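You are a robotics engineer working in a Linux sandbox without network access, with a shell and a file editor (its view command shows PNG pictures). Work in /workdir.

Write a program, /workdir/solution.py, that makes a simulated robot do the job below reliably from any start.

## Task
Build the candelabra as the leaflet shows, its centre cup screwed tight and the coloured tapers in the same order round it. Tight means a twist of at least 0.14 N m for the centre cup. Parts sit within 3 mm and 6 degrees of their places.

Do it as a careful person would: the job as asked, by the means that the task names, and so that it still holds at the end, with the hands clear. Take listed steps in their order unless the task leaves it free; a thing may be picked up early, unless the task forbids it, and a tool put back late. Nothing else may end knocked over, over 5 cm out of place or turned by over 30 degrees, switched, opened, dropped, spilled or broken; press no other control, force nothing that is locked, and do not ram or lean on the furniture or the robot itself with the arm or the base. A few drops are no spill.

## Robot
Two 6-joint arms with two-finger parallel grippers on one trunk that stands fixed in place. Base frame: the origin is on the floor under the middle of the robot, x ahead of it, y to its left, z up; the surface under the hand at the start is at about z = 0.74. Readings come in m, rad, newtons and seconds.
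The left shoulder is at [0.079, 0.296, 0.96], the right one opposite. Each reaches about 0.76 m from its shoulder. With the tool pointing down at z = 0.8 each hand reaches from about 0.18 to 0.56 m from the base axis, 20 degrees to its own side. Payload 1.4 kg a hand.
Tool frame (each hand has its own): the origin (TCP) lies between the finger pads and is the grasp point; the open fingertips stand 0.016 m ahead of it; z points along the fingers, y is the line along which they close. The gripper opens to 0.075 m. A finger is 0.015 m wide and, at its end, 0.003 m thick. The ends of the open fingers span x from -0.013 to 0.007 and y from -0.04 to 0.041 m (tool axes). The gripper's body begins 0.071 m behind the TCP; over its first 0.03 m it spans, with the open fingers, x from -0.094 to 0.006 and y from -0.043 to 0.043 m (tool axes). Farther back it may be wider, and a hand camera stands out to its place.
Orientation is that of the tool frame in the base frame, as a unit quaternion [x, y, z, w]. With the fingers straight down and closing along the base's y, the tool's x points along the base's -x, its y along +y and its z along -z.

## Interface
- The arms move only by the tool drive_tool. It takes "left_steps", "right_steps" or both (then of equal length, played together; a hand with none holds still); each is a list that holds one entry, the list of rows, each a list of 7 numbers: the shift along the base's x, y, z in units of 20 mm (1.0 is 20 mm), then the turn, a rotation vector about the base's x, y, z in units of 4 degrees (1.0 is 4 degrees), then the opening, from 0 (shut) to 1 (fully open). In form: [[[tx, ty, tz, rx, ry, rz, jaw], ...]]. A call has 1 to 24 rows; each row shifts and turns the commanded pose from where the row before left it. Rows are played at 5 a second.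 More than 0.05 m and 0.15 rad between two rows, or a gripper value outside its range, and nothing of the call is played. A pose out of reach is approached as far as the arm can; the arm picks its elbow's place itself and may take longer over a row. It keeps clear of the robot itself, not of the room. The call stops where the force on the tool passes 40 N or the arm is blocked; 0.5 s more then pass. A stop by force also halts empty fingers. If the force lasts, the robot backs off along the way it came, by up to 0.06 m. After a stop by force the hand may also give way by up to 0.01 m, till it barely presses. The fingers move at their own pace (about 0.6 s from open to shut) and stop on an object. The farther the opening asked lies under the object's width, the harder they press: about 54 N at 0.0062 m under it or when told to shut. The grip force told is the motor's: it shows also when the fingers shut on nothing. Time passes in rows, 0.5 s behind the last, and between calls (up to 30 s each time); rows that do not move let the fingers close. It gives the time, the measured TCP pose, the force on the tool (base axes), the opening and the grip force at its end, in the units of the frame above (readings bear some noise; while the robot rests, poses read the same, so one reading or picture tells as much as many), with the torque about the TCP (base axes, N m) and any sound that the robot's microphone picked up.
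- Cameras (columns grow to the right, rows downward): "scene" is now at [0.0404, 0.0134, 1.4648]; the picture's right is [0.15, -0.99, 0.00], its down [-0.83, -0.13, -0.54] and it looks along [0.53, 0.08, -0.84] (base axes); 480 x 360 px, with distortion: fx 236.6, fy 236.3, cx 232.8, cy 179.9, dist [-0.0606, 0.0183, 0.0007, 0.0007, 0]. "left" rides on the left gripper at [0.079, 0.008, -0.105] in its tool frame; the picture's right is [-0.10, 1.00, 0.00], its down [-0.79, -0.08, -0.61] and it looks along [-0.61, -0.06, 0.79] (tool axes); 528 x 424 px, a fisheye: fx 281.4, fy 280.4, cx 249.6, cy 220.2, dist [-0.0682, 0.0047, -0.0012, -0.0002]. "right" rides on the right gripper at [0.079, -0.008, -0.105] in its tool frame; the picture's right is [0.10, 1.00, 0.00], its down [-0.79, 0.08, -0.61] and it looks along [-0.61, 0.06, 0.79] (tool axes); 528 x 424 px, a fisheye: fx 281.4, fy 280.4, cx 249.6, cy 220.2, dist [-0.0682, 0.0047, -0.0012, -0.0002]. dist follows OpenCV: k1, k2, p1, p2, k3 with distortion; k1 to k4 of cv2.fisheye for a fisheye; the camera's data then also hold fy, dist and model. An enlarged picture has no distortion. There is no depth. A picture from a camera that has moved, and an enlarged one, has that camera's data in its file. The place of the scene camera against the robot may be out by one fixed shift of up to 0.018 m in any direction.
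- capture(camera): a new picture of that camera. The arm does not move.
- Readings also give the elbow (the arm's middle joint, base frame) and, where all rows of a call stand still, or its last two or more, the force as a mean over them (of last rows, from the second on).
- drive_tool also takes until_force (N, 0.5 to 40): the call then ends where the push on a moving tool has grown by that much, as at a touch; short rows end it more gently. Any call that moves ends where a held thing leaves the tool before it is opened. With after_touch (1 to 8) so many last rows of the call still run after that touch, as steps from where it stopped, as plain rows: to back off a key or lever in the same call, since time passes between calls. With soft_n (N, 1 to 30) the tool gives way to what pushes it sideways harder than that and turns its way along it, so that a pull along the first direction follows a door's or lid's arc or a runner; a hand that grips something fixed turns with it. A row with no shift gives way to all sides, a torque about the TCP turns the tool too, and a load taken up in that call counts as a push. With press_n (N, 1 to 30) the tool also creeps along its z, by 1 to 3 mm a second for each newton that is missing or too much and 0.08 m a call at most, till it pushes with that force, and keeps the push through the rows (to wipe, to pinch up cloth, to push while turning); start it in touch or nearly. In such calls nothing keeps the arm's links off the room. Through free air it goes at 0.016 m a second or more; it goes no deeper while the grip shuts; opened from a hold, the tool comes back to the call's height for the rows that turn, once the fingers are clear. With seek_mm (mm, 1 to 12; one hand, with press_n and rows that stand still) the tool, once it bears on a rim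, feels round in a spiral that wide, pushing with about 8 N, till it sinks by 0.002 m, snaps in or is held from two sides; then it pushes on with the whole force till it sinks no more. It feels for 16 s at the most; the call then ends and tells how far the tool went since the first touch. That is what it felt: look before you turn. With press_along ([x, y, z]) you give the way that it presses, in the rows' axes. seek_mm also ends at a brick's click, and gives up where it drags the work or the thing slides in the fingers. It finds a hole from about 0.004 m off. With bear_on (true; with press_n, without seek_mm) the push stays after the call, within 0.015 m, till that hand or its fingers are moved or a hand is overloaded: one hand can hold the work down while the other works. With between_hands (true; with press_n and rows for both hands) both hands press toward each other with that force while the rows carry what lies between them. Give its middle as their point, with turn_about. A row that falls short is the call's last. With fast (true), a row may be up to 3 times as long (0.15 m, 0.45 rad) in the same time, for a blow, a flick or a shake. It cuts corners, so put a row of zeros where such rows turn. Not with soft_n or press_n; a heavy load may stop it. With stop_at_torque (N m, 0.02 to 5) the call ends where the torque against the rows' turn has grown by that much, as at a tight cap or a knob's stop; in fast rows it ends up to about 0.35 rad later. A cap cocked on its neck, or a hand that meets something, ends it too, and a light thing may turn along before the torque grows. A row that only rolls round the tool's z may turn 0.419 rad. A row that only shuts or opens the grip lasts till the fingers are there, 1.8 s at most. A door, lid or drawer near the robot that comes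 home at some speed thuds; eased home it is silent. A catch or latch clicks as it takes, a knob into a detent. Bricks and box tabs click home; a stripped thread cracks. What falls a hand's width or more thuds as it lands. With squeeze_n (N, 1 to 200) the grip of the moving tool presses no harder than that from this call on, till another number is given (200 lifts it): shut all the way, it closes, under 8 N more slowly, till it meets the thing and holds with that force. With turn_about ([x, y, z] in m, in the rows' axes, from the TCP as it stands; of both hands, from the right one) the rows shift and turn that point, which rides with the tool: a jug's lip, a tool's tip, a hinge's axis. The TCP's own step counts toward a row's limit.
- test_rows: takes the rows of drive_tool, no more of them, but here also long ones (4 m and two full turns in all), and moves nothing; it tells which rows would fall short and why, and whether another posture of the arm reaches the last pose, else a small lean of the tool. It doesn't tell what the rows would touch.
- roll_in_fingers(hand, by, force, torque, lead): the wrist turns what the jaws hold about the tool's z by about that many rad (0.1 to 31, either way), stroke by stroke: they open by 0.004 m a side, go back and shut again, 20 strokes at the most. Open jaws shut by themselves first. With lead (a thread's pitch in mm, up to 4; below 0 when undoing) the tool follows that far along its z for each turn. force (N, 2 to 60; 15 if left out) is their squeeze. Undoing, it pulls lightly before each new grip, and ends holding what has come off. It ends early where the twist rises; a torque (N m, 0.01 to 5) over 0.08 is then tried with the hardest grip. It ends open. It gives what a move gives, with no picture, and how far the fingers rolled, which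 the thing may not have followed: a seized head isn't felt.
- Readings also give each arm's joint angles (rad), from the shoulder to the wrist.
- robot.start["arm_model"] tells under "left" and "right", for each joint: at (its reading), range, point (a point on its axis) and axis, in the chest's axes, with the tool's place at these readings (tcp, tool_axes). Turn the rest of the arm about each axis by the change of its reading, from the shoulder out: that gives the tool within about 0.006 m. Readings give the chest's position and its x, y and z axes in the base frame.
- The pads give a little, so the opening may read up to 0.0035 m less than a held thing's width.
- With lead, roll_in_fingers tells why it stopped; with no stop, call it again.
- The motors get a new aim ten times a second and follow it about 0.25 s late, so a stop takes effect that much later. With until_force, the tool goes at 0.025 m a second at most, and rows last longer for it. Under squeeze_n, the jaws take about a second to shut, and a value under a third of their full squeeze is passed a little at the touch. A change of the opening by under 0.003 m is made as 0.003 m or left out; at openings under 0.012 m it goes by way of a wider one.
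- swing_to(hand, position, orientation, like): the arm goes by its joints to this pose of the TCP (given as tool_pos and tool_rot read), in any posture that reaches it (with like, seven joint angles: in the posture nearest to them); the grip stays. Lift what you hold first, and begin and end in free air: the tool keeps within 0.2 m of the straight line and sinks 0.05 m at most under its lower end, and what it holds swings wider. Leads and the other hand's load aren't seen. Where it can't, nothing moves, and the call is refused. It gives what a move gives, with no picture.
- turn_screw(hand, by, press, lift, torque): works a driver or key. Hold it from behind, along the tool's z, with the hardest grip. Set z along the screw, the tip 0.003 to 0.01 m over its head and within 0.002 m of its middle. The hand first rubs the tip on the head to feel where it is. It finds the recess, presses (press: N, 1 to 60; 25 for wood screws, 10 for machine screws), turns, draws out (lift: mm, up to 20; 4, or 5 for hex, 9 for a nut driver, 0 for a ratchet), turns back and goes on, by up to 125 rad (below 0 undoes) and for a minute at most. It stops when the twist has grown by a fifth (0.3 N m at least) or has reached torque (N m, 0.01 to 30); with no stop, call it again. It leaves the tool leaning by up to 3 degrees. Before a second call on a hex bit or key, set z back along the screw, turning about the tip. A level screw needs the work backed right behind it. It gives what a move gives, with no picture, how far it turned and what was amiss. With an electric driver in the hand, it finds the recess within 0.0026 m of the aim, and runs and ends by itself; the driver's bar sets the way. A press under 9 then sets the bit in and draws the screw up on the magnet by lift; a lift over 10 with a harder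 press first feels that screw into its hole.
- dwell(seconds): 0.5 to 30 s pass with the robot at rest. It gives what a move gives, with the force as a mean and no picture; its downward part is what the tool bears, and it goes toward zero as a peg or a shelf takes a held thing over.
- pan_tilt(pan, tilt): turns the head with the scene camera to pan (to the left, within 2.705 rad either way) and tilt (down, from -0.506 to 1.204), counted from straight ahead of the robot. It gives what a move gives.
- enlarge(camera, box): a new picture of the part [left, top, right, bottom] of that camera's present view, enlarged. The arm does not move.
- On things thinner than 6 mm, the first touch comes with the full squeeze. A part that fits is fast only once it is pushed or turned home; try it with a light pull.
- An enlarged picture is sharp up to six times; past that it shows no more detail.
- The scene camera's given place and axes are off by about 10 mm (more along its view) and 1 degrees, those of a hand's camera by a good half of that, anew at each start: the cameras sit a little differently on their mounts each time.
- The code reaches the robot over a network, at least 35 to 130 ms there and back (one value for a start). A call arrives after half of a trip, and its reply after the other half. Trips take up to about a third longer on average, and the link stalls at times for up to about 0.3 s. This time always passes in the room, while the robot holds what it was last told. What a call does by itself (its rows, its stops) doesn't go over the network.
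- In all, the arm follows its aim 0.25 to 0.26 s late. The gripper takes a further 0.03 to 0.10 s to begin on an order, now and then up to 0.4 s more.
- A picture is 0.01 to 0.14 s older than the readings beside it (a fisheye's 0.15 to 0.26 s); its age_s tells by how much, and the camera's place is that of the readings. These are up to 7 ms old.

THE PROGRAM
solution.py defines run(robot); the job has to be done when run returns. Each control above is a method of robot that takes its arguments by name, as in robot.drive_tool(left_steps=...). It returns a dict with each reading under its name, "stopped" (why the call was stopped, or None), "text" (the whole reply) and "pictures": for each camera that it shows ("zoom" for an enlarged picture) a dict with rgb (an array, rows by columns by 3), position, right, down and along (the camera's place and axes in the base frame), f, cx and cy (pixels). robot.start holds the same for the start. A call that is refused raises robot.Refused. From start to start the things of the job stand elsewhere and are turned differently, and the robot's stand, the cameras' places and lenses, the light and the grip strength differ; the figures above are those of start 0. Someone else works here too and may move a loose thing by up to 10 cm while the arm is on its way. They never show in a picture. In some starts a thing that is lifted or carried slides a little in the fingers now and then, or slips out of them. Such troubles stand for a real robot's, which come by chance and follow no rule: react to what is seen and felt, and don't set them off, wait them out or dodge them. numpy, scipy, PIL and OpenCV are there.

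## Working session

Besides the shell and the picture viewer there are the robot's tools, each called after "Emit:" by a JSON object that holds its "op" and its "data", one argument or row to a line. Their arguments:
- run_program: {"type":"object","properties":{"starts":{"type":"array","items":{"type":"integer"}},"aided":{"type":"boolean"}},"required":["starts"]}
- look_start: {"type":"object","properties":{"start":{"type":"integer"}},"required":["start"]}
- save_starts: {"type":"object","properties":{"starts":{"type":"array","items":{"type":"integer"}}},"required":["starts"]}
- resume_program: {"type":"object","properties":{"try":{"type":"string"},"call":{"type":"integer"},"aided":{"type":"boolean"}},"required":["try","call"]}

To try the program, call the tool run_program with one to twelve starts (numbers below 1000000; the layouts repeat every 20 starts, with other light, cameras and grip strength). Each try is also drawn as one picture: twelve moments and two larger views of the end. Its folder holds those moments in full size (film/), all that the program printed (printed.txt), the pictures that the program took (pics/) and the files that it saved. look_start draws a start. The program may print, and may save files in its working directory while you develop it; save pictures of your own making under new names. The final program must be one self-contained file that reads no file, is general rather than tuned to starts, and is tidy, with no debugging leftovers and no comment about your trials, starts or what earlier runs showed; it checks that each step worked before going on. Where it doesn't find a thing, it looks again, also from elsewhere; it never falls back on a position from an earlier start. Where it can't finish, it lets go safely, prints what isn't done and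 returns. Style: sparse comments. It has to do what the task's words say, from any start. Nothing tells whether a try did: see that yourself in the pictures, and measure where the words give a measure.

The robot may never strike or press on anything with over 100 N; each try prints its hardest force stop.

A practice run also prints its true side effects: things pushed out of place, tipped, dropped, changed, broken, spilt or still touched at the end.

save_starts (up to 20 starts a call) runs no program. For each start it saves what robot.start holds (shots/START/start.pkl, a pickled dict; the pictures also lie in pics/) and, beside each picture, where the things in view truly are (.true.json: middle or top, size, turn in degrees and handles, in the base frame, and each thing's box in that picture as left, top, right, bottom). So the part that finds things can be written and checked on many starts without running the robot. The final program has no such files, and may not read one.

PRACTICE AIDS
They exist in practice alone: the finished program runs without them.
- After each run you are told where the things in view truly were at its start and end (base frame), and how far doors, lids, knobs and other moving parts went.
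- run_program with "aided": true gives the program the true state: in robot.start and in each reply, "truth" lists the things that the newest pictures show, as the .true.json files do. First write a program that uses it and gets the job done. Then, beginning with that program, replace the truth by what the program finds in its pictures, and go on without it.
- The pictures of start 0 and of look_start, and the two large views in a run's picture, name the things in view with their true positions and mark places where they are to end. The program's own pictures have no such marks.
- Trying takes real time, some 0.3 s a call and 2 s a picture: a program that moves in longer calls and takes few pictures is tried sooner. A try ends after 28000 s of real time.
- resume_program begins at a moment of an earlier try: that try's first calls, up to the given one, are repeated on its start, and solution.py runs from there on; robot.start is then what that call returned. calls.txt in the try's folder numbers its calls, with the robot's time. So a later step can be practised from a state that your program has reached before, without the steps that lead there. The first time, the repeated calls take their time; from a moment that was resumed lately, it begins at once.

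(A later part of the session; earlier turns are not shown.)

Emit:
{"op": "run_program", "data": {
  "starts": [20,21,23,6]
}}

```text
start 20: the program crashed; ended at 3 s after 1 calls; force stops 0; side effects: none; picture: runs/013_start20/film.png
truly, at the start (base frame, m): candelabra foot middle [0.446, 0.162, 0.794], turned 50.0 degrees; candelabra arm middle [0.351, 0.454, 0.78], turned 98.0 degrees; candelabra arm middle [0.402, 0.462, 0.78], turned 98.0 degrees; candelabra arm middle [0.454, 0.469, 0.78], turned 98.0 degrees; candelabra arm middle [0.505, 0.477, 0.78], turned 98.0 degrees; candelabra arm middle [0.556, 0.484, 0.78], turned 98.0 degrees; drip dish middle [0.34, -0.047, 0.754], turned 91.0 degrees; blue taper middle [0.56, -0.165, 0.807], turned -90.0 degrees; drip dish middle [0.326, -0.139, 0.754], turned -1.0 degrees; teal taper middle [0.5, -0.097, 0.807], turned -90.0 degrees; drip dish middle [0.505, -0.298, 0.752], turned 149.0 degrees; yellow taper middle [0.56, -0.233, 0.807], turned -90.0 degrees; drip dish middle [0.447, -0.029, 0.752], turned -70.0 degrees; orange taper middle [0.5, -0.233, 0.807], turned -90.0 degrees; drip dish middle [0.425, -0.165, 0.754], turned -90.0 degrees; pink taper middle [0.56, -0.097, 0.807], turned -90.0 degrees
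truly, at the end (base frame, m): candelabra foot middle [0.446, 0.162, 0.794], turned 50.0 degrees; candelabra arm middle [0.351, 0.454, 0.78], turned 98.0 degrees; candelabra arm middle [0.402, 0.462, 0.78], turned 98.0 degrees; candelabra arm middle [0.454, 0.469, 0.78], turned 98.0 degrees; candelabra arm middle [0.505, 0.477, 0.78], turned 98.0 degrees; candelabra arm middle [0.556, 0.484, 0.78], turned 98.0 degrees; drip dish middle [0.34, -0.047, 0.754], turned 91.0 degrees; blue taper middle [0.56, -0.165, 0.807], turned -90.0 degrees; drip dish middle [0.326, -0.139, 0.754], turned -1.0 degrees; teal taper middle [0.5, -0.097, 0.807], turned -90.0 degrees; drip dish middle [0.505, -0.298, 0.752], turned 149.0 degrees; yellow taper middle [0.56, -0.233, 0.807], turned -90.0 degrees; drip dish middle [0.447, -0.029, 0.752], turned -70.0 degrees; orange taper middle [0.5, -0.233, 0.807], turned -90.0 degrees; drip dish middle [0.425, -0.165, 0.754], turned -90.0 degrees; pink taper middle [0.56, -0.097, 0.807], turned -90.0 degrees
Traceback (most recent call last):
  File "solution.py", line 2171, in run
    try: _run(robot)
         ~~~~^^^^^^^
  File "solution.py", line 2089, in run
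    Job(robot).run()
    ~~~~~~~~~~~~~~^^
  File "solution.py", line 2073, in run
    self.prepare()
    ~~~~~~~~~~~~^^
  File "solution.py", line 1958, in prepare
    worker.hand.follow([worker.hand.solve(worker.home)[0]], still=1)
    ~~~~~~~~~~~~~~~~~~^^^^^^^^^^^^^^^^^^^^^^^^^^^^^^^^^^^^^^^^^^^^^^
  File "solution.py", line 1054, in follow
    moved = self.send(aims, still, **options)
  File "solution.py", line 2166, in _logged_send
    try: return _send(self,aims,*a,**k)
                ~~~~~^^^^^^^^^^^^^^^^^^
  File "solution.py", line 1031, in send
    reply = self.link.call("drive_tool", **{f"{self.side}_steps": [rows[i:i + 24]]}, **options)
  File "solution.py", line 2102, in _logged_call
    say('   #%d %s t=%.1f %s n=%s F=%s w=%.1f %s'%(_N[0],name,r.get('t',0),side[0],len(k.get(side+'_steps',[[]])[0]),_f(r.get(side+'_contact_force',[])),1e3*r.get(side+'_gripper_width',0),r.get('stopped') or ''), [l for l in r['text'].split(chr(10)) if 'sound' in l or 'reach' in l] if 'sound' in r['text'] or 'out of reach' in r['text'] else '')
    ~~~^^^^^^^^^^^^^^^^^^^^^^^^^^^^^^^^^^^^^^^^^^^^^^^^^^^^^^^^^^^^^^^^^^^^^^^^^^^^^^^^^^^^^^^^^^^^^^^^^^^^^^^^^^^^^^^^^^^^^^^^^^^^^^^^^^^^^^^^^^^^^^^^^^^^^^^^^^^^^^^^^^^^^^^^^^^^^^^^^^^^^^^^^^^^^^^^^^^^^^^^^^^^^^^^^^^^^^^^^^^^^^^^^^^^^^^^^^^^^^^^^^^^^^^^^^^^^^^^^^^^^^^^^^^^^^^^^^^^^^^^^^^^^^^^^^^^^^^^^^^^^^^^^^^^^^^^^^^^^^^^^^^^^^^^^^^^^^^^^^^
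  File "solution.py", line 2094, in say
    def say(*a): print(*a,file=_LOG,flush=True)
                 ~~~~~^^^^^^^^^^^^^^^^^^^^^^^^^
TypeError: print() got an unexpected keyword argument 'file'

During handling of the above exception, another exception occurred:

Traceback (most recent call last):
  File "solution.py", line 2172, in run
    except Exception: say(traceback.format_exc()); _print(traceback.format_exc()[-200:])
                      ~~~^^^^^^^^^^^^^^^^^^^^^^^^
  File "solution.py", line 2094, in say
    def say(*a): print(*a,file=_LOG,flush=True)
                 ~~~~~^^^^^^^^^^^^^^^^^^^^^^^^^
TypeError: print() got an unexpected keyword argument 'file'

start 21: the program crashed; ended at 3 s after 1 calls; force stops 0; side effects: none; picture: runs/013_start21/film.png
truly, at the start (base frame, m): candelabra foot middle [0.526, -0.028, 0.794], turned -1.0 degrees; candelabra arm middle [0.406, 0.278, 0.78], turned 95.0 degrees; candelabra arm middle [0.457, 0.282, 0.78], turned 95.0 degrees; candelabra arm middle [0.509, 0.287, 0.78], turned 95.0 degrees; candelabra arm middle [0.561, 0.291, 0.78], turned 95.0 degrees; candelabra arm middle [0.613, 0.295, 0.78], turned 95.0 degrees; drip dish middle [0.391, -0.236, 0.754], turned -93.0 degrees; blue taper middle [0.606, -0.333, 0.807], turned -93.0 degrees; drip dish middle [0.386, -0.321, 0.754], turned -93.0 degrees; teal taper middle [0.549, -0.262, 0.807], turned -93.0 degrees; drip dish middle [0.381, -0.406, 0.754], turned -93.0 degrees; yellow taper middle [0.602, -0.401, 0.807], turned -93.0 degrees; drip dish middle [0.475, -0.241, 0.754], turned -93.0 degrees; orange taper middle [0.542, -0.398, 0.807], turned -93.0 degrees; drip dish middle [0.471, -0.326, 0.754], turned -93.0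 degrees; pink taper middle [0.609, -0.265, 0.807], turned -93.0 degrees
truly, at the end (base frame, m): candelabra foot middle [0.526, -0.028, 0.794], turned -1.0 degrees; candelabra arm middle [0.406, 0.278, 0.78], turned 95.0 degrees; candelabra arm middle [0.457, 0.282, 0.78], turned 95.0 degrees; candelabra arm middle [0.509, 0.287, 0.78], turned 95.0 degrees; candelabra arm middle [0.561, 0.291, 0.78], turned 95.0 degrees; candelabra arm middle [0.613, 0.295, 0.78], turned 95.0 degrees; drip dish middle [0.391, -0.236, 0.754], turned -93.0 degrees; blue taper middle [0.606, -0.333, 0.807], turned -93.0 degrees; drip dish middle [0.386, -0.321, 0.754], turned -93.0 degrees; teal taper middle [0.549, -0.262, 0.807], turned -93.0 degrees; drip dish middle [0.381, -0.406, 0.754], turned -93.0 degrees; yellow taper middle [0.602, -0.401, 0.807], turned -93.0 degrees; drip dish middle [0.475, -0.241, 0.754], turned -93.0 degrees; orange taper middle [0.542, -0.398, 0.807], turned -93.0 degrees; drip dish middle [0.471, -0.326, 0.754], turned -93.0 degrees; pink taper middle [0.609, -0.265, 0.807], turned -93.0 degrees
Traceback (most recent call last):
  File "solution.py", line 2171, in run
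    try: _run(robot)
         ~~~~^^^^^^^
  File "solution.py", line 2089, in run
    Job(robot).run()
    ~~~~~~~~~~~~~~^^
  File "solution.py", line 2073, in run
    self.prepare()
    ~~~~~~~~~~~~^^
  File "solution.py", line 1958, in prepare
    worker.hand.follow([worker.hand.solve(worker.home)[0]], still=1)
    ~~~~~~~~~~~~~~~~~~^^^^^^^^^^^^^^^^^^^^^^^^^^^^^^^^^^^^^^^^^^^^^^
  File "solution.py", line 1054, in follow
    moved = self.send(aims, still, **options)
  File "solution.py", line 2166, in _logged_send
    try: return _send(self,aims,*a,**k)
                ~~~~~^^^^^^^^^^^^^^^^^^
  File "solution.py", line 1031, in send
    reply = self.link.call("drive_tool", **{f"{self.side}_steps": [rows[i:i + 24]]}, **options)
  File "solution.py", line 2102, in _logged_call
    say('   #%d %s t=%.1f %s n=%s F=%s w=%.1f %s'%(_N[0],name,r.get('t',0),side[0],len(k.get(side+'_steps',[[]])[0]),_f(r.get(side+'_contact_force',[])),1e3*r.get(side+'_gripper_width',0),r.get('stopped') or ''), [l for l in r['text'].split(chr(10)) if 'sound' in l or 'reach' in l] if 'sound' in r['text'] or 'out of reach' in r['text'] else '')
    ~~~^^^^^^^^^^^^^^^^^^^^^^^^^^^^^^^^^^^^^^^^^^^^^^^^^^^^^^^^^^^^^^^^^^^^^^^^^^^^^^^^^^^^^^^^^^^^^^^^^^^^^^^^^^^^^^^^^^^^^^^^^^^^^^^^^^^^^^^^^^^^^^^^^^^^^^^^^^^^^^^^^^^^^^^^^^^^^^^^^^^^^^^^^^^^^^^^^^^^^^^^^^^^^^^^^^^^^^^^^^^^^^^^^^^^^^^^^^^^^^^^^^^^^^^^^^^^^^^^^^^^^^^^^^^^^^^^^^^^^^^^^^^^^^^^^^^^^^^^^^^^^^^^^^^^^^^^^^^^^^^^^^^^^^^^^^^^^^^^^^^
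  File "solution.py", line 2094, in say
    def say(*a): print(*a,file=_LOG,flush=True)
                 ~~~~~^^^^^^^^^^^^^^^^^^^^^^^^^
TypeError: print() got an unexpected keyword argument 'file'

During handling of the above exception, another exception occurred:

Traceback (most recent call last):
  File "solution.py", line 2172, in run
    except Exception: say(traceback.format_exc()); _print(traceback.format_exc()[-200:])
                      ~~~^^^^^^^^^^^^^^^^^^^^^^^^
  File "solution.py", line 2094, in say
    def say(*a): print(*a,file=_LOG,flush=True)
                 ~~~~~^^^^^^^^^^^^^^^^^^^^^^^^^
TypeError: print() got an unexpected keyword argument 'file'

start 23: the program crashed; ended at 3 s after 1 calls; force stops 0; side effects: none; picture: runs/013_start23/film.png
truly, at the start (base frame, m): candelabra foot middle [0.516, 0.082, 0.794], turned -45.0 degrees; candelabra arm middle [0.341, 0.357, 0.78], turned 90.0 degrees; candelabra arm middle [0.393, 0.357, 0.78], turned 90.0 degrees; candelabra arm middle [0.445, 0.357, 0.78], turned 90.0 degrees; candelabra arm middle [0.497, 0.357, 0.78], turned 90.0 degrees; candelabra arm middle [0.603, 0.405, 0.765], turned -83.0 degrees; drip dish middle [0.341, -0.136, 0.754], turned -5.0 degrees; blue taper middle [0.558, -0.276, 0.807], turned -93.0 degrees; drip dish middle [0.338, -0.263, 0.754], turned -93.0 degrees; teal taper middle [0.502, -0.205, 0.807], turned -93.0 degrees; drip dish middle [0.333, -0.348, 0.754], turned -93.0 degrees; yellow taper middle [0.554, -0.344, 0.807], turned -93.0 degrees; drip dish middle [0.428, -0.183, 0.754], turned -93.0 degrees; orange taper middle [0.494, -0.341, 0.807], turned -93.0 degrees; drip dish middle [0.423, -0.268, 0.754], turned -93.0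 degrees; pink taper middle [0.562, -0.208, 0.807], turned -93.0 degrees
truly, at the end (base frame, m): candelabra foot middle [0.516, 0.082, 0.794], turned -45.0 degrees; candelabra arm middle [0.341, 0.357, 0.78], turned 90.0 degrees; candelabra arm middle [0.393, 0.357, 0.78], turned 90.0 degrees; candelabra arm middle [0.445, 0.357, 0.78], turned 90.0 degrees; candelabra arm middle [0.497, 0.357, 0.78], turned 90.0 degrees; candelabra arm middle [0.603, 0.405, 0.765], turned -83.0 degrees; drip dish middle [0.341, -0.136, 0.754], turned -5.0 degrees; blue taper middle [0.558, -0.276, 0.807], turned -93.0 degrees; drip dish middle [0.338, -0.263, 0.754], turned -93.0 degrees; teal taper middle [0.502, -0.205, 0.807], turned -93.0 degrees; drip dish middle [0.333, -0.348, 0.754], turned -93.0 degrees; yellow taper middle [0.554, -0.344, 0.807], turned -93.0 degrees; drip dish middle [0.428, -0.183, 0.754], turned -93.0 degrees; orange taper middle [0.494, -0.341, 0.807], turned -93.0 degrees; drip dish middle [0.423, -0.268, 0.754], turned -93.0 degrees; pink taper middle [0.562, -0.208, 0.807], turned -93.0 degrees
Traceback (most recent call last):
  File "solution.py", line 2171, in run
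    try: _run(robot)
         ~~~~^^^^^^^
  File "solution.py", line 2089, in run
    Job(robot).run()
    ~~~~~~~~~~~~~~^^
  File "solution.py", line 2073, in run
    self.prepare()
    ~~~~~~~~~~~~^^
  File "solution.py", line 1958, in prepare
    worker.hand.follow([worker.hand.solve(worker.home)[0]], still=1)
    ~~~~~~~~~~~~~~~~~~^^^^^^^^^^^^^^^^^^^^^^^^^^^^^^^^^^^^^^^^^^^^^^
  File "solution.py", line 1054, in follow
    moved = self.send(aims, still, **options)
  File "solution.py", line 2166, in _logged_send
    try: return _send(self,aims,*a,**k)
                ~~~~~^^^^^^^^^^^^^^^^^^
  File "solution.py", line 1031, in send
    reply = self.link.call("drive_tool", **{f"{self.side}_steps": [rows[i:i + 24]]}, **options)
  File "solution.py", line 2102, in _logged_call
    say('   #%d %s t=%.1f %s n=%s F=%s w=%.1f %s'%(_N[0],name,r.get('t',0),side[0],len(k.get(side+'_steps',[[]])[0]),_f(r.get(side+'_contact_force',[])),1e3*r.get(side+'_gripper_width',0),r.get('stopped') or ''), [l for l in r['text'].split(chr(10)) if 'sound' in l or 'reach' in l] if 'sound' in r['text'] or 'out of reach' in r['text'] else '')
    ~~~^^^^^^^^^^^^^^^^^^^^^^^^^^^^^^^^^^^^^^^^^^^^^^^^^^^^^^^^^^^^^^^^^^^^^^^^^^^^^^^^^^^^^^^^^^^^^^^^^^^^^^^^^^^^^^^^^^^^^^^^^^^^^^^^^^^^^^^^^^^^^^^^^^^^^^^^^^^^^^^^^^^^^^^^^^^^^^^^^^^^^^^^^^^^^^^^^^^^^^^^^^^^^^^^^^^^^^^^^^^^^^^^^^^^^^^^^^^^^^^^^^^^^^^^^^^^^^^^^^^^^^^^^^^^^^^^^^^^^^^^^^^^^^^^^^^^^^^^^^^^^^^^^^^^^^^^^^^^^^^^^^^^^^^^^^^^^^^^^^^
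  File "solution.py", line 2094, in say
    def say(*a): print(*a,file=_LOG,flush=True)
                 ~~~~~^^^^^^^^^^^^^^^^^^^^^^^^^
TypeError: print() got an unexpected keyword argument 'file'

During handling of the above exception, another exception occurred:

Traceback (most recent call last):
  File "solution.py", line 2172, in run
    except Exception: say(traceback.format_exc()); _print(traceback.format_exc()[-200:])
                      ~~~^^^^^^^^^^^^^^^^^^^^^^^^
  File "solution.py", line 2094, in say
    def say(*a): print(*a,file=_LOG,flush=True)
                 ~~~~~^^^^^^^^^^^^^^^^^^^^^^^^^
TypeError: print() got an unexpected keyword argument 'file'

start 6: the program crashed; ended at 3 s after 1 calls; force stops 0; side effects: none; picture: runs/013_start6/film.png
truly, at the start (base frame, m): candelabra foot middle [0.506, 0.074, 0.794], turned 178.0 degrees; candelabra arm middle [0.338, 0.444, 0.78], turned 103.0 degrees; candelabra arm middle [0.389, 0.456, 0.78], turned 103.0 degrees; candelabra arm middle [0.44, 0.467, 0.78], turned 103.0 degrees; candelabra arm middle [0.49, 0.479, 0.78], turned 103.0 degrees; candelabra arm middle [0.541, 0.491, 0.78], turned 103.0 degrees; drip dish middle [0.34, -0.08, 0.754], turned -90.0 degrees; blue taper middle [0.56, -0.165, 0.807], turned -90.0 degrees; drip dish middle [0.34, -0.165, 0.754], turned -90.0 degrees; teal taper middle [0.5, -0.097, 0.807], turned -90.0 degrees; drip dish middle [0.4, -0.295, 0.753], turned -2.0 degrees; yellow taper middle [0.56, -0.233, 0.807], turned -90.0 degrees; drip dish middle [0.425, -0.08, 0.754], turned -90.0 degrees; orange taper middle [0.5, -0.233, 0.807], turned -90.0 degrees; drip dish middle [0.565, -0.294, 0.754], turned 16.0 degrees; pink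 taper middle [0.56, -0.097, 0.807], turned -90.0 degrees
truly, at the end (base frame, m): candelabra foot middle [0.506, 0.074, 0.794], turned 178.0 degrees; candelabra arm middle [0.338, 0.444, 0.78], turned 103.0 degrees; candelabra arm middle [0.389, 0.456, 0.78], turned 103.0 degrees; candelabra arm middle [0.44, 0.467, 0.78], turned 103.0 degrees; candelabra arm middle [0.49, 0.479, 0.78], turned 103.0 degrees; candelabra arm middle [0.541, 0.491, 0.78], turned 103.0 degrees; drip dish middle [0.34, -0.08, 0.754], turned -90.0 degrees; blue taper middle [0.56, -0.165, 0.807], turned -90.0 degrees; drip dish middle [0.34, -0.165, 0.754], turned -90.0 degrees; teal taper middle [0.5, -0.097, 0.807], turned -90.0 degrees; drip dish middle [0.4, -0.295, 0.753], turned -2.0 degrees; yellow taper middle [0.56, -0.233, 0.807], turned -90.0 degrees; drip dish middle [0.425, -0.08, 0.754], turned -90.0 degrees; orange taper middle [0.5, -0.233, 0.807], turned -90.0 degrees; drip dish middle [0.565, -0.294, 0.754], turned 16.0 degrees; pink taper middle [0.56, -0.097, 0.807], turned -90.0 degrees
Traceback (most recent call last):
  File "solution.py", line 2171, in run
    try: _run(robot)
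         ~~~~^^^^^^^
  File "solution.py", line 2089, in run
    Job(robot).run()
    ~~~~~~~~~~~~~~^^
  File "solution.py", line 2073, in run
    self.prepare()
    ~~~~~~~~~~~~^^
  File "solution.py", line 1958, in prepare
    worker.hand.follow([worker.hand.solve(worker.home)[0]], still=1)
    ~~~~~~~~~~~~~~~~~~^^^^^^^^^^^^^^^^^^^^^^^^^^^^^^^^^^^^^^^^^^^^^^
  File "solution.py", line 1054, in follow
    moved = self.send(aims, still, **options)
  File "solution.py", line 2166, in _logged_send
    try: return _send(self,aims,*a,**k)
                ~~~~~^^^^^^^^^^^^^^^^^^
  File "solution.py", line 1031, in send
    reply = self.link.call("drive_tool", **{f"{self.side}_steps": [rows[i:i + 24]]}, **options)
  File "solution.py", line 2102, in _logged_call
    say('   #%d %s t=%.1f %s n=%s F=%s w=%.1f %s'%(_N[0],name,r.get('t',0),side[0],len(k.get(side+'_steps',[[]])[0]),_f(r.get(side+'_contact_force',[])),1e3*r.get(side+'_gripper_width',0),r.get('stopped') or ''), [l for l in r['text'].split(chr(10)) if 'sound' in l or 'reach' in l] if 'sound' in r['text'] or 'out of reach' in r['text'] else '')
    ~~~^^^^^^^^^^^^^^^^^^^^^^^^^^^^^^^^^^^^^^^^^^^^^^^^^^^^^^^^^^^^^^^^^^^^^^^^^^^^^^^^^^^^^^^^^^^^^^^^^^^^^^^^^^^^^^^^^^^^^^^^^^^^^^^^^^^^^^^^^^^^^^^^^^^^^^^^^^^^^^^^^^^^^^^^^^^^^^^^^^^^^^^^^^^^^^^^^^^^^^^^^^^^^^^^^^^^^^^^^^^^^^^^^^^^^^^^^^^^^^^^^^^^^^^^^^^^^^^^^^^^^^^^^^^^^^^^^^^^^^^^^^^^^^^^^^^^^^^^^^^^^^^^^^^^^^^^^^^^^^^^^^^^^^^^^^^^^^^^^^^
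  File "solution.py", line 2094, in say
    def say(*a): print(*a,file=_LOG,flush=True)
                 ~~~~~^^^^^^^^^^^^^^^^^^^^^^^^^
TypeError: print() got an unexpected keyword argument 'file'

During handling of the above exception, another exception occurred:

Traceback (most recent call last):
  File "solution.py", line 2172, in run
    except Exception: say(traceback.format_exc()); _print(traceback.format_exc()[-200:])
                      ~~~^^^^^^^^^^^^^^^^^^^^^^^^
  File "solution.py", line 2094, in say
    def say(*a): print(*a,file=_LOG,flush=True)
                 ~~~~~^^^^^^^^^^^^^^^^^^^^^^^^^
TypeError: print() got an unexpected keyword argument 'file'
```

```bash
cd /workdir && ls && wc -l src/*.py && cat dev/ex_log.py
```

```text
dev
log.txt
pics
runs
shots
solution.py
src
start0
tmp
   189 src/10_geom.py
   179 src/20_shape.py
   317 src/30_fit.py
   125 src/40_parts.py
   289 src/50_hand.py
    97 src/60_room.py
   286 src/70_survey.py
   165 src/80_plan.py
   263 src/85_work.py
   161 src/90_job.py
  2071 total
import pickle, time, traceback, os
_LOG=open('log.txt','w'); _N=[0]; _POSES=[]; _CALLS=[]; _SENDS=[]; _T0=time.time()
def say(*a): print(*a,file=_LOG,flush=True)
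def _f(v,n=1): return '['+' '.join('%.*f'%(n,x) for x in np.ravel(v))+']'
_call=Link.call
def _logged_call(self,name,**k):
    _N[0]+=1
    r=_call(self,name,**k); _CALLS.append((name,k,{**r,'pictures':{c:{a:b for a,b in d.items() if a!='rgb'} for c,d in r.get('pictures',{}).items()}}))
    if name not in ('enlarge',):
        side='right' if 'right_steps' in k or k.get('hand')=='right' else 'left'
        say('   #%d %s t=%.1f %s n=%s F=%s w=%.1f %s'%(_N[0],name,r.get('t',0),side[0],len(k.get(side+'_steps',[[]])[0]),_f(r.get(side+'_contact_force',[])),1e3*r.get(side+'_gripper_width',0),r.get('stopped') or ''), [l for l in r['text'].split(chr(10)) if 'sound' in l or 'reach' in l] if 'sound' in r['text'] or 'out of reach' in r['text'] else '')
    return r
Link.call=_logged_call
def _draw(fit,name):
    for pic in fit.pictures:
        im=np.ascontiguousarray(pic.rgb[...,::-1]).copy()
        for e in fit.edges:
            if e.picture is pic:
                for p,w in zip(e.view()[0],e.linear(1.0)[1]):
                    cv2.circle(im,(int(p[0]*16),int(p[1]*16)),10,(255,0,255) if w>.5 else (255,60,0),-1,cv2.LINE_AA,4)
        cv2.putText(im,name,(4,16),0,.5,(0,0,255),1); cv2.imwrite('o%s.jpg'%name.split()[0],im,[1,88])
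_look=Worker.look; _grade=Fit.grade; _LAST=[None]
def _g(self): _grade(self); _LAST[0]=self
Fit.grade=_g
_restore=Fit.restore
def _logged_look(self,target,*a,**k):
    h=self.hand; T0=h.T.copy(); rel0=inv(h.T)@target.T; seat0=h.held.seat.copy() if h.held else None; t=time.process_time()
    state=[(b.name,b.T.copy(),b.doubt,None if not b.on else (self.room.boards+self.room.parts+[h.body]).index(b.on) if b.on in self.room.boards+self.room.parts+[h.body] else -2,None if b.seat is None else b.seat.copy()) for b in self.room.boards+self.room.parts]
    rec=dict(state=state,side=h.side,q=h.q.copy(),error=h.error.copy(),doubt=h.doubt.copy(),mount=h.view.mount,width=h.width,target=(self.room.boards+self.room.parts).index(target),args=(a,k),call=_N[0]+1,lag=h.lag.copy(),T0=T0,held=h.held and h.held.name)
    ok=False
    try:
        r=_look(self,target,*a,**k); ok=True; return r
    finally:
        fit=_LAST[0]; d=between(rel0,inv(h.T)@target.T); rec.update(ok=ok,T=h.T.copy()); _POSES.append(rec)
        z=h.link.readings['pictures'].get('zoom',{}); rec['cam']={a:b for a,b in z.items() if a!='rgb'}; rec['gain']=h.link.gains[h.side]
        s='LOOK #%d %s %s moved %s %s'%(_N[0],'ok' if ok else 'LOST',target.name,_f(d[:3]/MM),_f(d[3:]/DEG))
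        if h.held: d=between(seat0,h.held.seat); s+=' held %s %s'%(_f(d[:3]/MM),_f(d[3:]/DEG))
        say(s,' '.join('%s%.2f/%d'%(b.name[:2],b.match,fit.sought[b]) for b in fit.shown[:5]),'%.1fs'%(time.process_time()-t))
        if not ok or len(_POSES)%3==0: _draw(fit,'%04d %s'%(_N[0],target.name))
Worker.look=_logged_look
def _wrap(cls,name,show=None):
    f=getattr(cls,name)
    def g(self,*a,**k):
        if not show: say('>>',name,*[getattr(x,'name','') for x in a],'call',_N[0])
        r=f(self,*a,**k)
        if show: say('  ',name,show(self,r,*a))
        return r
    setattr(cls,name,g)
for _n in ('take','mount','slide_foot','screw','recover'): _wrap(Worker,_n)
_wrap(Worker,'mount',lambda s,r,p:'RESULT %s %s %s'%(p.name,'ok' if p.part else 'CROOKED',_f(between(p.part.on.T@p.part.seat,p.part.T)/np.repeat([MM,DEG],3)) if p.part else ''))
_wrap(Worker,'twist',lambda s,r,foot,a,*k:'%.0f z %.2f yaw %.1f tq %.2f'%(a/DEG,(s.hand.held.p[2]-foot.p[2])/MM,bearing(foot.T[:3,0])/DEG,s.hand.reading('torque')[2]))
_wrap(Job,'next_move',lambda s,r,*a:'%s %s at %s tilt %.0f lean %.0f -> %s'%(r[0].hand.side,r[1].name,_f(r[1].p,3),tilt_of(r[1].T)/DEG,180-tilt_of(r[2])/DEG,_f(r[3].T[:3,3],3)))
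_mosaic=Room.mosaic; _MOS=[]
def _m(self,*a):
    p=_mosaic(self,*a); _MOS.append(p); cv2.imwrite('m%04d.png'%_N[0],p.rgb[...,::-1]); _SURVEYS.append(dict(call=_N[0],f=p.f,centre=p.centre,mount=p.mount,head=self.head.T.copy(),parts=[(b.name,b.T.copy(),b.on and b.on.name) for b in self.parts])); return p
Room.mosaic=_m; _SURVEYS=[]
_survey=Job.survey
def _s(self):
    t=time.process_time(); _survey(self); pic=_MOS[-1]; fit=Fit([pic],self.room.parts,[],self.room.boards); fit.trace()
    for e in fit.edges: e.search(3)
    _draw(fit,'%04d survey'%_N[0]); _SURVEYS[-1]['found']=[(b.name,b.T.copy(),b.on and b.on.name) for b in self.room.parts]
    say('SURVEY call %d found %d members %d foot %s %.0f  %.0fs'%(_N[0],len(self.room.parts),len(self.members()),_f(self.foot.p,3),bearing(self.foot.T[:3,0])/DEG,time.process_time()-t),[p.name for p in self.tapers])
Job.survey=_s
_print=print
def print(*a):
    say('PRINT',*a,'call',_N[0]); _print(*[str(x)[:70] for x in a])
def _off(self,r,place,spin,*a):
    part=self.hand.held; g=place.T@spin; tip=KINDS[part.name].tip
    return 'to %.1f: %s %s'%(a[0]/MM,_f((apply(inv(g),part.point(tip))-tip)/MM),_f(log_rot(g[:3,:3].T@part.T[:3,:3])/DEG))
_wrap(Worker,'lower',_off)
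_wrap(Planner,'route',lambda s,r,*a:'%d nodes'%len(r))
_send=Hand.send
def _logged_send(self,aims,*a,**k):
    rec=dict(side=self.side,q0=self.q.copy(),lag0=self.lag.copy(),aims=np.array(aims),call=_N[0]+1,held=self.held and self.held.name); _SENDS.append(rec)
    try: return _send(self,aims,*a,**k)
    finally: rec.update(q1=self.q.copy())
Hand.send=_logged_send
_run=run
def run(robot):
    try: _run(robot)
    except Exception: say(traceback.format_exc()); _print(traceback.format_exc()[-200:])
    pickle.dump(dict(surveys=_SURVEYS,looks=_POSES,calls=_CALLS,sends=_SENDS,start={k:v for k,v in robot.start.items() if k!='truth'}),open('looks.pkl','wb')); say('real',time.time()-_T0)
```

```bash
cd /workdir && cat src/85_work.py src/90_job.py
```

```text
# ---------------------------------------------------------------- what one hand does

SEATED = spread(0.5, 2.5)
JUST_PUT = spread(np.array([0.5, 0.5, 2.5]), 3)
GRASP_SLACK, ENTRY_SLACK = spread(np.array([1.8, 1.8, 1.2]), 2.5), spread(np.array([0.7, 0.7, 2]), 1.3)
TIGHT = 0.35  # N m as read, of which the wrist's friction may be 0.15


def root_of(body):
    return root_of(body.on) if body.on else body


def grip_doubt(seat):
    """How a part may have moved in the fingers, in its own axes: mostly it swivels between the pads."""
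    lever = np.eye(6)
    lever[:3, 3:] = -skew(seat[:3, 3] - PAD)
    lever = np.kron(np.eye(2), seat[:3, :3].T) @ lever
    return lever @ np.diag(spread(1.2, np.array([1.5, 3, 1.5])) ** 2) @ lever.T


class Worker:
    """Fetches parts and puts them in, guided by the hand's camera."""

    def __init__(self, hand, room, planner):
        self.hand, self.room, self.planner = hand, room, planner
        yaw = 1.1 if hand.side == "left" else -1.1
        self.home = pose(tool_axes(yaw, 0), hand.chain.base + 0.24 * heading(yaw) + UP)

    def travel(self, goal):
        self.hand.follow(self.planner.route(self.hand, goal), still=1)

    def parked(self):
        return norm(self.hand.body.p - self.home[:3, 3]) < 0.04

    def park(self):
        if not self.parked():
            self.travel(self.home)

    def look(self, target, point=None):
        """Corrects the poses of the hand, of what it holds, and of a target and its neighbours."""
        hand = self.hand
        wanted = [target] + [hand.held] * (hand.held not in (None, target))
        framed = [b.point(b.shape.hull) for b in (wanted if point is None else wanted[1:])]
        point = target.middle() if point is None else point
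        picture = hand.picture(np.vstack([point, point + 0.04 * np.eye(3), point - 0.04 * np.eye(3)] + framed), 25)
        lost = self.locate(picture, wanted, point, 1) and self.locate(picture, wanted, point, 4)
        if lost:
            raise Failed(f"the {lost.name} is not where it was expected")

    def locate(self, picture, wanted, point, widen):
        """Fits the bodies round a point to a picture; returns one of the wanted ones if it was not found."""
        hand, room, target = self.hand, self.room, wanted[0]
        seen = [b for b in room.boards + room.parts if in_sight(picture, b)]
        near = sorted(seen, key=lambda b: norm(b.middle() - point) - b.shape.radius)[:7]
        shown = list(dict.fromkeys(wanted + near))
        roots = {root_of(b) for b in shown}
        tied = [b for b in room.boards + room.parts if root_of(b) in roots]
        ties = {b: Tie(b, b.doubt, b.on, b.seat) for b in tied} | {hand.body: hand.tie()}
        for body in (hand.held, root_of(target)):
            if body in room.parts:
                ties[body].weight /= widen ** 2
        fit = Fit([picture], shown, list(ties.values()), seen + [hand.body])
        before = {b: b.T for b in ties}
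        reach = {b: np.clip(3 * fit.slack(picture, b, b.middle()), 16, 130) for b in wanted}
        standing = [b for b in shown if b is not hand.held]
        rigid = Fit([picture], standing, [ties[b] for b in (hand.body, hand.held) if b], fit.others)
        rigid.seek(picture, standing, reach[target], 4).refine((3, 2), 200)
        for body in wanted:
            if body is hand.held or body.match < 0.6:
                fit.seek(picture, [body], min(reach[body], 40 * widen), 2)
        fit.refine((3, 2, 1.2, 0.8))
        lost = next((b for b in wanted if b.match < 0.42 or fit.found[b] < 25), None)
        for body, T in before.items():
            if lost or body in room.parts and not body.on and body.seat is None and body is not target:
                body.T = T
        if not lost:
            at = fit.slot[hand.body]
            hand.learn(fit.covariance[at, at])
            for body in tied:
                if body.name == "foot" and not body.on:
                    body.seat, body.doubt = levelled(body.T, TABLE), FLAT
        return lost

    def take(self, part, hold):
        hand = self.hand
        hand.jaw = KINDS[part.name].opening / 0.075
        self.travel(backed(part.T @ hold, Planner.STANDOFF))
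        self.look(part)
        hand.line(backed(part.T @ hold, 28 * MM))
        self.look(part)
        self.grasp(part, hold)

    def grasp(self, part, hold):
        hand, kind = self.hand, KINDS[part.name]
        hand.settle(part.T @ hold, PAD, GRASP_SLACK, 3)
        hand.open_to(0, kind.squeeze)
        if not kind.fits(hand.width):
            hand.open_to(kind.opening)
            raise Failed(f"the fingers did not close on the {part.name}")
        seat = inv(hand.T) @ part.T
        middle = apply(seat, apply(hold, PAD))
        seat = shifted(turned_about(seat, middle, align(seat[:3, 2], seat[:3, 2] * (1, 0, 1))), -middle[1] * EY)
        hand.held, part.on, part.seat, part.doubt = part, hand.body, seat, grip_doubt(seat)
        hand.update()

    def lift(self):
        hand = self.hand
        hand.line(shifted(hand.T, Planner.RISE * UP), 0.008)
        self.look(hand.held)

    def let_go(self, doubt, on=None, seat=None):
        hand, part = self.hand, self.hand.held
        hand.relax()
        hand.held, part.on, part.seat, part.doubt = None, on, seat, doubt
        hand.open_to(KINDS[part.name].opening)

    def draw_back(self):
        hand = self.hand
        poses = np.array([backed(hand.T, by * MM) for by in range(5, 56, 5)])
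        hand.through(poses[:max(4, np.cumprod(hand.solve(poses)[1] > 0.02).sum())])

    def slide_foot(self, foot, hold, goal):
        self.take(foot, hold)
        try:
            self.hand.line(goal @ inv(foot.seat), 0.012, False)
        finally:
            self.let_go(FLAT * (3, 3, 1, 1, 1, 3))
        foot.T = foot.seat = levelled(foot.T, TABLE)
        self.draw_back()
        self.look(foot)

    def recover(self):
        """After trouble: forgets a part that has left the fingers, and gets clear of things."""
        hand, part = self.hand, self.hand.held
        if part and not KINDS[part.name].fits(hand.width):
            self.room.parts.remove(part)
            self.let_go(None)
        if self.parked() or self.planner.clearance(hand, hand.q[None])[0][0] > 15 * MM:
            return
        if hand.held:
            hand.line(shifted(hand.T, Planner.RISE * UP), 0.008)
        else:
            self.draw_back()

    def place_for(self, empty):
        """The best of the empty places for the part in the hand."""
        part = self.hand.held
        holds = (SPINS if KINDS[part.name].round else SPINS[:1]) @ inv(part.seat)
        return max((place for place in empty if place.name == part.name),
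                   key=lambda place: self.planner.to_put(self.hand, part, place.T, holds).max())

    def bring(self, place):
        """Brings the held part over its place, and returns the spin that it is to have there."""
        hand, part, kind = self.hand, self.hand.held, KINDS[self.hand.held.name]
        spins = SPINS if kind.round else SPINS[:1]
        scores = self.planner.to_put(hand, part, place.T, spins @ inv(part.seat))
        if not scores.any():
            raise Failed(f"the {part.name} can't be put in as it is held")
        spin = spins[np.argmax(scores * (1 + 0.3 * (np.roll(scores, 1) + np.roll(scores, -1))))]
        self.travel(shifted(place.T @ spin, (kind.entry + Planner.HOVER) * UP) @ inv(part.seat))
        self.look(place.on, place.T[:3, 3])
        return spin

    def lower(self, place, spin, height, free=True):
        """Takes the held part to a height over its place; tells how far aside its tip is, how high, and its lean."""
        hand, part = self.hand, self.hand.held
        goal, tip = shifted(place.T @ spin, height * UP) @ inv(part.seat), KINDS[part.name].tip
        if free:
            hand.settle(goal, apply(part.seat, tip), ENTRY_SLACK)
        else:
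            hand.nudge(goal, apply(part.seat, tip), ENTRY_SLACK * (1, 1, 0.5, 1, 1, 1), False)
        self.look(place.on, place.T[:3, 3])
        away = apply(inv(place.T @ spin), part.point(tip)) - tip
        return norm(away[:2]), away[2], norm(between(place.T @ spin, part.T)[3:])

    def put_in(self, place):
        hand, part, kind = self.hand, self.hand.held, KINDS[self.hand.held.name]
        spin = self.bring(place)
        # Pictures tell least along the line of sight, so later tries aim nearer and farther.
        sight = unit((place.T[:3, 3] - hand.view.T[:3, 3]) * (1, 1, 0)) @ place.T[:3, :3]
        for beyond in (0, 0, 1.3, -1.3, 0, 2.6, -2.6):
            aim = shifted(spin, beyond * MM * sight)
            for _ in range(3):
                aside, _, lean = self.lower(place, aim, kind.entry + 4 * MM)
                if aside < 1.0 * MM and lean < 1.8 * DEG:
                    break
            if self.lower(place, aim, kind.entry - 6 * MM, False)[1] < kind.entry - 2.5 * MM:
                break
        else:
            raise Failed(f"the {part.name} does not go in")
        for extra in (2 * MM, 4 * MM, 7 * MM):
            if self.lower(place, aim, kind.rest - extra, False)[1] < kind.rest + 1.2 * MM:
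                break
        return spin

    def mount(self, place):
        """Puts the held part in; if it does not sit right then, it stays a loose part."""
        part, kind = self.hand.held, KINDS[self.hand.held.name]
        seat = shifted(place.seat @ self.put_in(place), kind.rest * UP)
        self.let_go(JUST_PUT, place.on, seat)
        self.draw_back()
        self.look(part)
        off = between(place.on.T @ seat, part.T)
        if norm(off[:3]) < 2.8 * MM and norm(off[3:5]) < 5 * DEG:
            place.part, part.doubt = part, SEATED
        else:
            part.seat = inv(place.on.T) @ part.T

    def circle(self, foot, T, angle, step=0.035, free=False, **options):
        """Takes the hand from a pose round the foot's axis, as along the thread."""
        angles = np.linspace(0, angle, int(abs(angle) / 0.15) + 2)[1:]
        poses = [shifted(turned_about(T, foot.p, rot(a * UP)), a / (2 * math.pi) * PITCH * MM * UP) for a in angles]
        self.hand.through(poses, step, free, **options)

    def twist(self, foot, angle, step=0.035, **options):
        """Turns the held cup clockwise on its stud, bearing down a little."""
        cup = self.hand.held
        upright = shifted(turned_about(cup.T, cup.p, align(cup.T[:3, 2], UP)), (foot.p - cup.p) * (1, 1, 0) - 2 * MM * UP)
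        self.circle(foot, upright @ inv(cup.seat), -angle, step, **options)

    def wind(self, place, span):
        """One stroke with the held cup; tells whether that has made it tight."""
        hand, cup, foot = self.hand, self.hand.held, place.on
        count = math.ceil(span / (75 * DEG))
        for _ in range(count):
            try:
                self.twist(foot, span / count, 0.035 if (cup.p - place.T[:3, 3])[2] > 0.7 * MM else 0.011, stop_at_torque=0.2)
                met = hand.reading("torque")[2] > 0.25
            except Stopped:
                met = True
            foot.doubt = FLAT * (1, 1, 1, 1, 1, 4)
            self.look(foot, place.T[:3, 3])
            if met:
                for lead in (2, 2, 3, 3, 4, 5, 6):
                    self.twist(foot, lead * DEG)
                    if hand.reading("torque")[2] > TIGHT:
                        return True
                return False
        return False

    def screw(self, place):
        hand, cup, foot = self.hand, place.part, place.on
        facing = levelled(cup.T, 0)[:3, :3]
        span, hold = self.planner.stroke(hand, cup)
        hand.jaw = CUP_KIND.opening / 0.075
        self.travel(backed(cup.T @ hold, 22 * MM))
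        for _ in range(int(7 * 2 * math.pi / span) + 3):
            self.look(cup)
            self.grasp(cup, hold)
            try:
                tight = self.wind(place, span)
            finally:
                self.let_go(JUST_PUT, foot, inv(foot.T) @ pose(facing, (*foot.p[:2], cup.p[2])))
                cup.T = foot.T @ cup.seat
            if tight:
                break
            start = shifted(cup.T @ hold, 3 * MM * UP)
            turned = wrap(bearing(start[:3, 1]) - bearing(hand.T[:3, 1]) - span / 2) + span / 2
            self.circle(foot, turned_about(start, foot.p, rot(-turned * UP)), turned, free=True)
        self.draw_back()
        if not tight or (cup.p - place.T[:3, 3])[2] > 1.8 * MM:
            raise Failed("the centre cup does not screw down")
        cup.seat, cup.doubt = shifted(cup.seat, place.seat[:3, 3] - cup.seat[:3, 3]), SEATED
# ---------------------------------------------------------------- the job

def raised(z, x=0.0):
    return pose(None, np.array([x, 0, z]) * MM)


class Job:
    def __init__(self, robot):
        self.link = Link(robot)
        self.room = Room(self.link)
        self.planner = Planner(self.room)
        self.workers = [Worker(Hand(self.link, side), self.room, self.planner) for side in HANDS]
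        self.foot = Body("foot", FOOT, pose(None, TABLE * UP))
        base = Place("foot")
        base.part = self.foot
        self.arms = [Place("arm", base, socket_pose(k)) for k in range(5)]
        self.centre = Place("centre cup", base, raised(CUP_SEAT))
        self.dishes = [Place("dish", arm, raised(ARM_CUP_TOP - CUP_WALL, ARM_LENGTH)) for arm in self.arms]
        self.dishes.append(Place("dish", self.centre, raised(CENTRE_CUP_TOP - CUP_WALL)))
        self.white = Place("white", self.centre, raised(CENTRE_CUP_TOP - CUP_DEPTH))
        self.tapers = [Place(None, arm, raised(ARM_CUP_TOP - CUP_DEPTH, ARM_LENGTH)) for arm in self.arms]
        self.places = self.arms + [self.centre] + self.dishes + [self.white] + self.tapers
        self.tight = False

    def members(self):
        return [place.part for place in self.places if place.part]

    def prepare(self):
        for worker in self.workers:
            worker.hand.follow([worker.hand.solve(worker.home)[0]], still=1)
            worker.hand.calibrate()
        self.room.turn_head(0.1, 0.95)

    def read_leaflet(self, card):
        for along, up in ((0.06, 0.05), (0.06, 0.08), (0.03, 0.04), (0.1, 0.06), (0.01, 0.07)):
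            order = read_order(self.room.picture(card.point([(0.015, along, up)])))
            if order:
                # The sockets count counter-clockwise.
                for place, name in zip(self.tapers, order[::-1]):
                    place.name = name
                return
        raise Failed("the leaflet can't be read")

    def survey(self):
        """Finds everything anew with the scene camera."""
        room = self.room
        for worker in self.workers:
            worker.park()
        held = [worker.hand.held for worker in self.workers if worker.hand.held]
        survey = Survey(room, room.mosaic())
        survey.boards()
        card = survey.leaflet()
        if not self.tapers[0].name:
            self.read_leaflet(card)
        survey.candelabra(self.foot, self.members())
        for place in self.places:
            place.part = place.part if place.part in survey.found else None
        self.tight &= bool(self.centre.part)
        for body in held:
            survey.add(body)
        survey.racked_arms()
        survey.stood_tapers()
        survey.hunt({"arm": (ARM, 5), "centre cup": (CENTRE_CUP, 1)})
        survey.hunt({"dish": (DISH, 6)})
        for name, shape in TAPERS.items():
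            survey.hunt({name: (shape, 1)})
        room.parts, room.fixtures = survey.found, [card] + survey.clutter()

    def place_foot(self):
        """Slides the bare foot to where both hands reach all round it."""
        room, foot = self.room, self.foot
        rim = np.array([(*(0.075 * heading(a))[:2], z) for a in np.arange(0, 6.3, 0.15) for z in (0.006, 0.02)])
        spots = sorted(itertools.product(np.arange(0.3, 0.5, 0.01), np.arange(-0.02, 0.13, 0.01)),
                       key=lambda spot: spot[0] + 0.7 * abs(spot[1] - 0.06))
        for spot in spots:
            goal = pose(foot.T[:3, :3], (*spot, TABLE))
            way = [pose(None, p) for p in np.linspace(foot.p, goal[:3, 3], 20)[3:]]
            things, ground = room.gaps(way, [rim], self.planner.obstacles(foot))
            if room.inside(spot) > 0.09 and things.min() > 0.012 and ground.min() > 0.003:
                break
        if norm(goal[:3, 3] - foot.p) < 0.025:
            return
        scores = np.array([self.planner.to_take(w.hand, foot) * self.planner.to_put(w.hand, foot, goal, FOOT_KIND.holds)
                           for w in self.workers]) * FOOT_KIND.merit
        best = np.unravel_index(scores.argmax(), scores.shape)
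        self.use(self.workers[best[0]]).slide_foot(foot, FOOT_KIND.holds[best[1:]], goal)

    def use(self, worker):
        for other in self.workers:
            if other is not worker:
                other.park()
        return worker

    def next_move(self, empty):
        """Picks a worker, a part, its hold and its place: awkward parts and far places first."""
        loose = [b for b in self.room.parts if b.name in [place.name for place in empty] and b not in self.members()]
        loose = [b for b in loose if root_of(b) is self.foot] or loose
        if not loose:
            raise Failed(f"no {empty[0].name} was found")
        options = [self.planner.moves(worker.hand, loose, empty) for worker in self.workers]
        scores = np.array([scores * (0.7 if worker.parked() else 1) for worker, (scores, _) in zip(self.workers, options)])
        moves = []
        for i, j in zip(*linear_sum_assignment(-np.log(scores.max(0) + 1e-3))):
            k = scores[:, i, j].argmax()
            worker, score = self.workers[k], scores[k, i, j]
            urge = 1 + (tilt_of(loose[i].T) > 20 * DEG) + norm((empty[j].T[:3, 3] - worker.hand.chain.base)[:2])
            if score > 0.03:
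                moves.append((urge * (score > 0.2) + 0.01 * score, worker, loose[i], options[k][1][i, j], empty[j]))
        if not moves:
            raise Failed(f"no hand can bring the {loose[0].name} to its place")
        return max(moves, key=lambda move: move[0])[1:]

    def fill(self, places):
        for _ in range(len(places) + 4):
            empty = [place for place in places if not place.part]
            if not empty:
                return
            worker = next((w for w in self.workers if w.hand.held), None)
            if worker:
                place = worker.place_for(empty)
            else:
                worker, part, hold, place = self.next_move(empty)
                self.use(worker).take(part, hold)
                worker.lift()
            worker.mount(place)
        raise Failed(f"the {empty[0].name} does not sit right")

    def build(self):
        if not self.members() and not any(worker.hand.held for worker in self.workers):
            self.place_foot()
        self.fill(self.arms)
        self.fill([self.centre])
        if not self.tight:
            worker = max(self.workers, key=lambda w: self.planner.stroke(w.hand, self.centre.part)[0] * (0.7 if w.parked() else 1))
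            self.use(worker).screw(self.centre)
            self.tight = True
        self.fill(self.dishes)
        self.fill([self.white])
        self.fill(self.tapers)

    def undone(self):
        return [f"{place.name or 'taper'} not in place" for place in self.places if not place.part] + ["centre cup not tight"] * (not self.tight)

    def run(self):
        self.prepare()
        for _ in range(12):
            try:
                for worker in self.workers:
                    worker.recover()
                self.survey()
                if not self.undone():
                    print("The candelabra is built.")
                    return
                self.build()
            except Failed as trouble:
                print(f"Trouble: {trouble}.")
        print("Not done:", ", ".join(self.undone()))


def run(robot):
    Job(robot).run()
```

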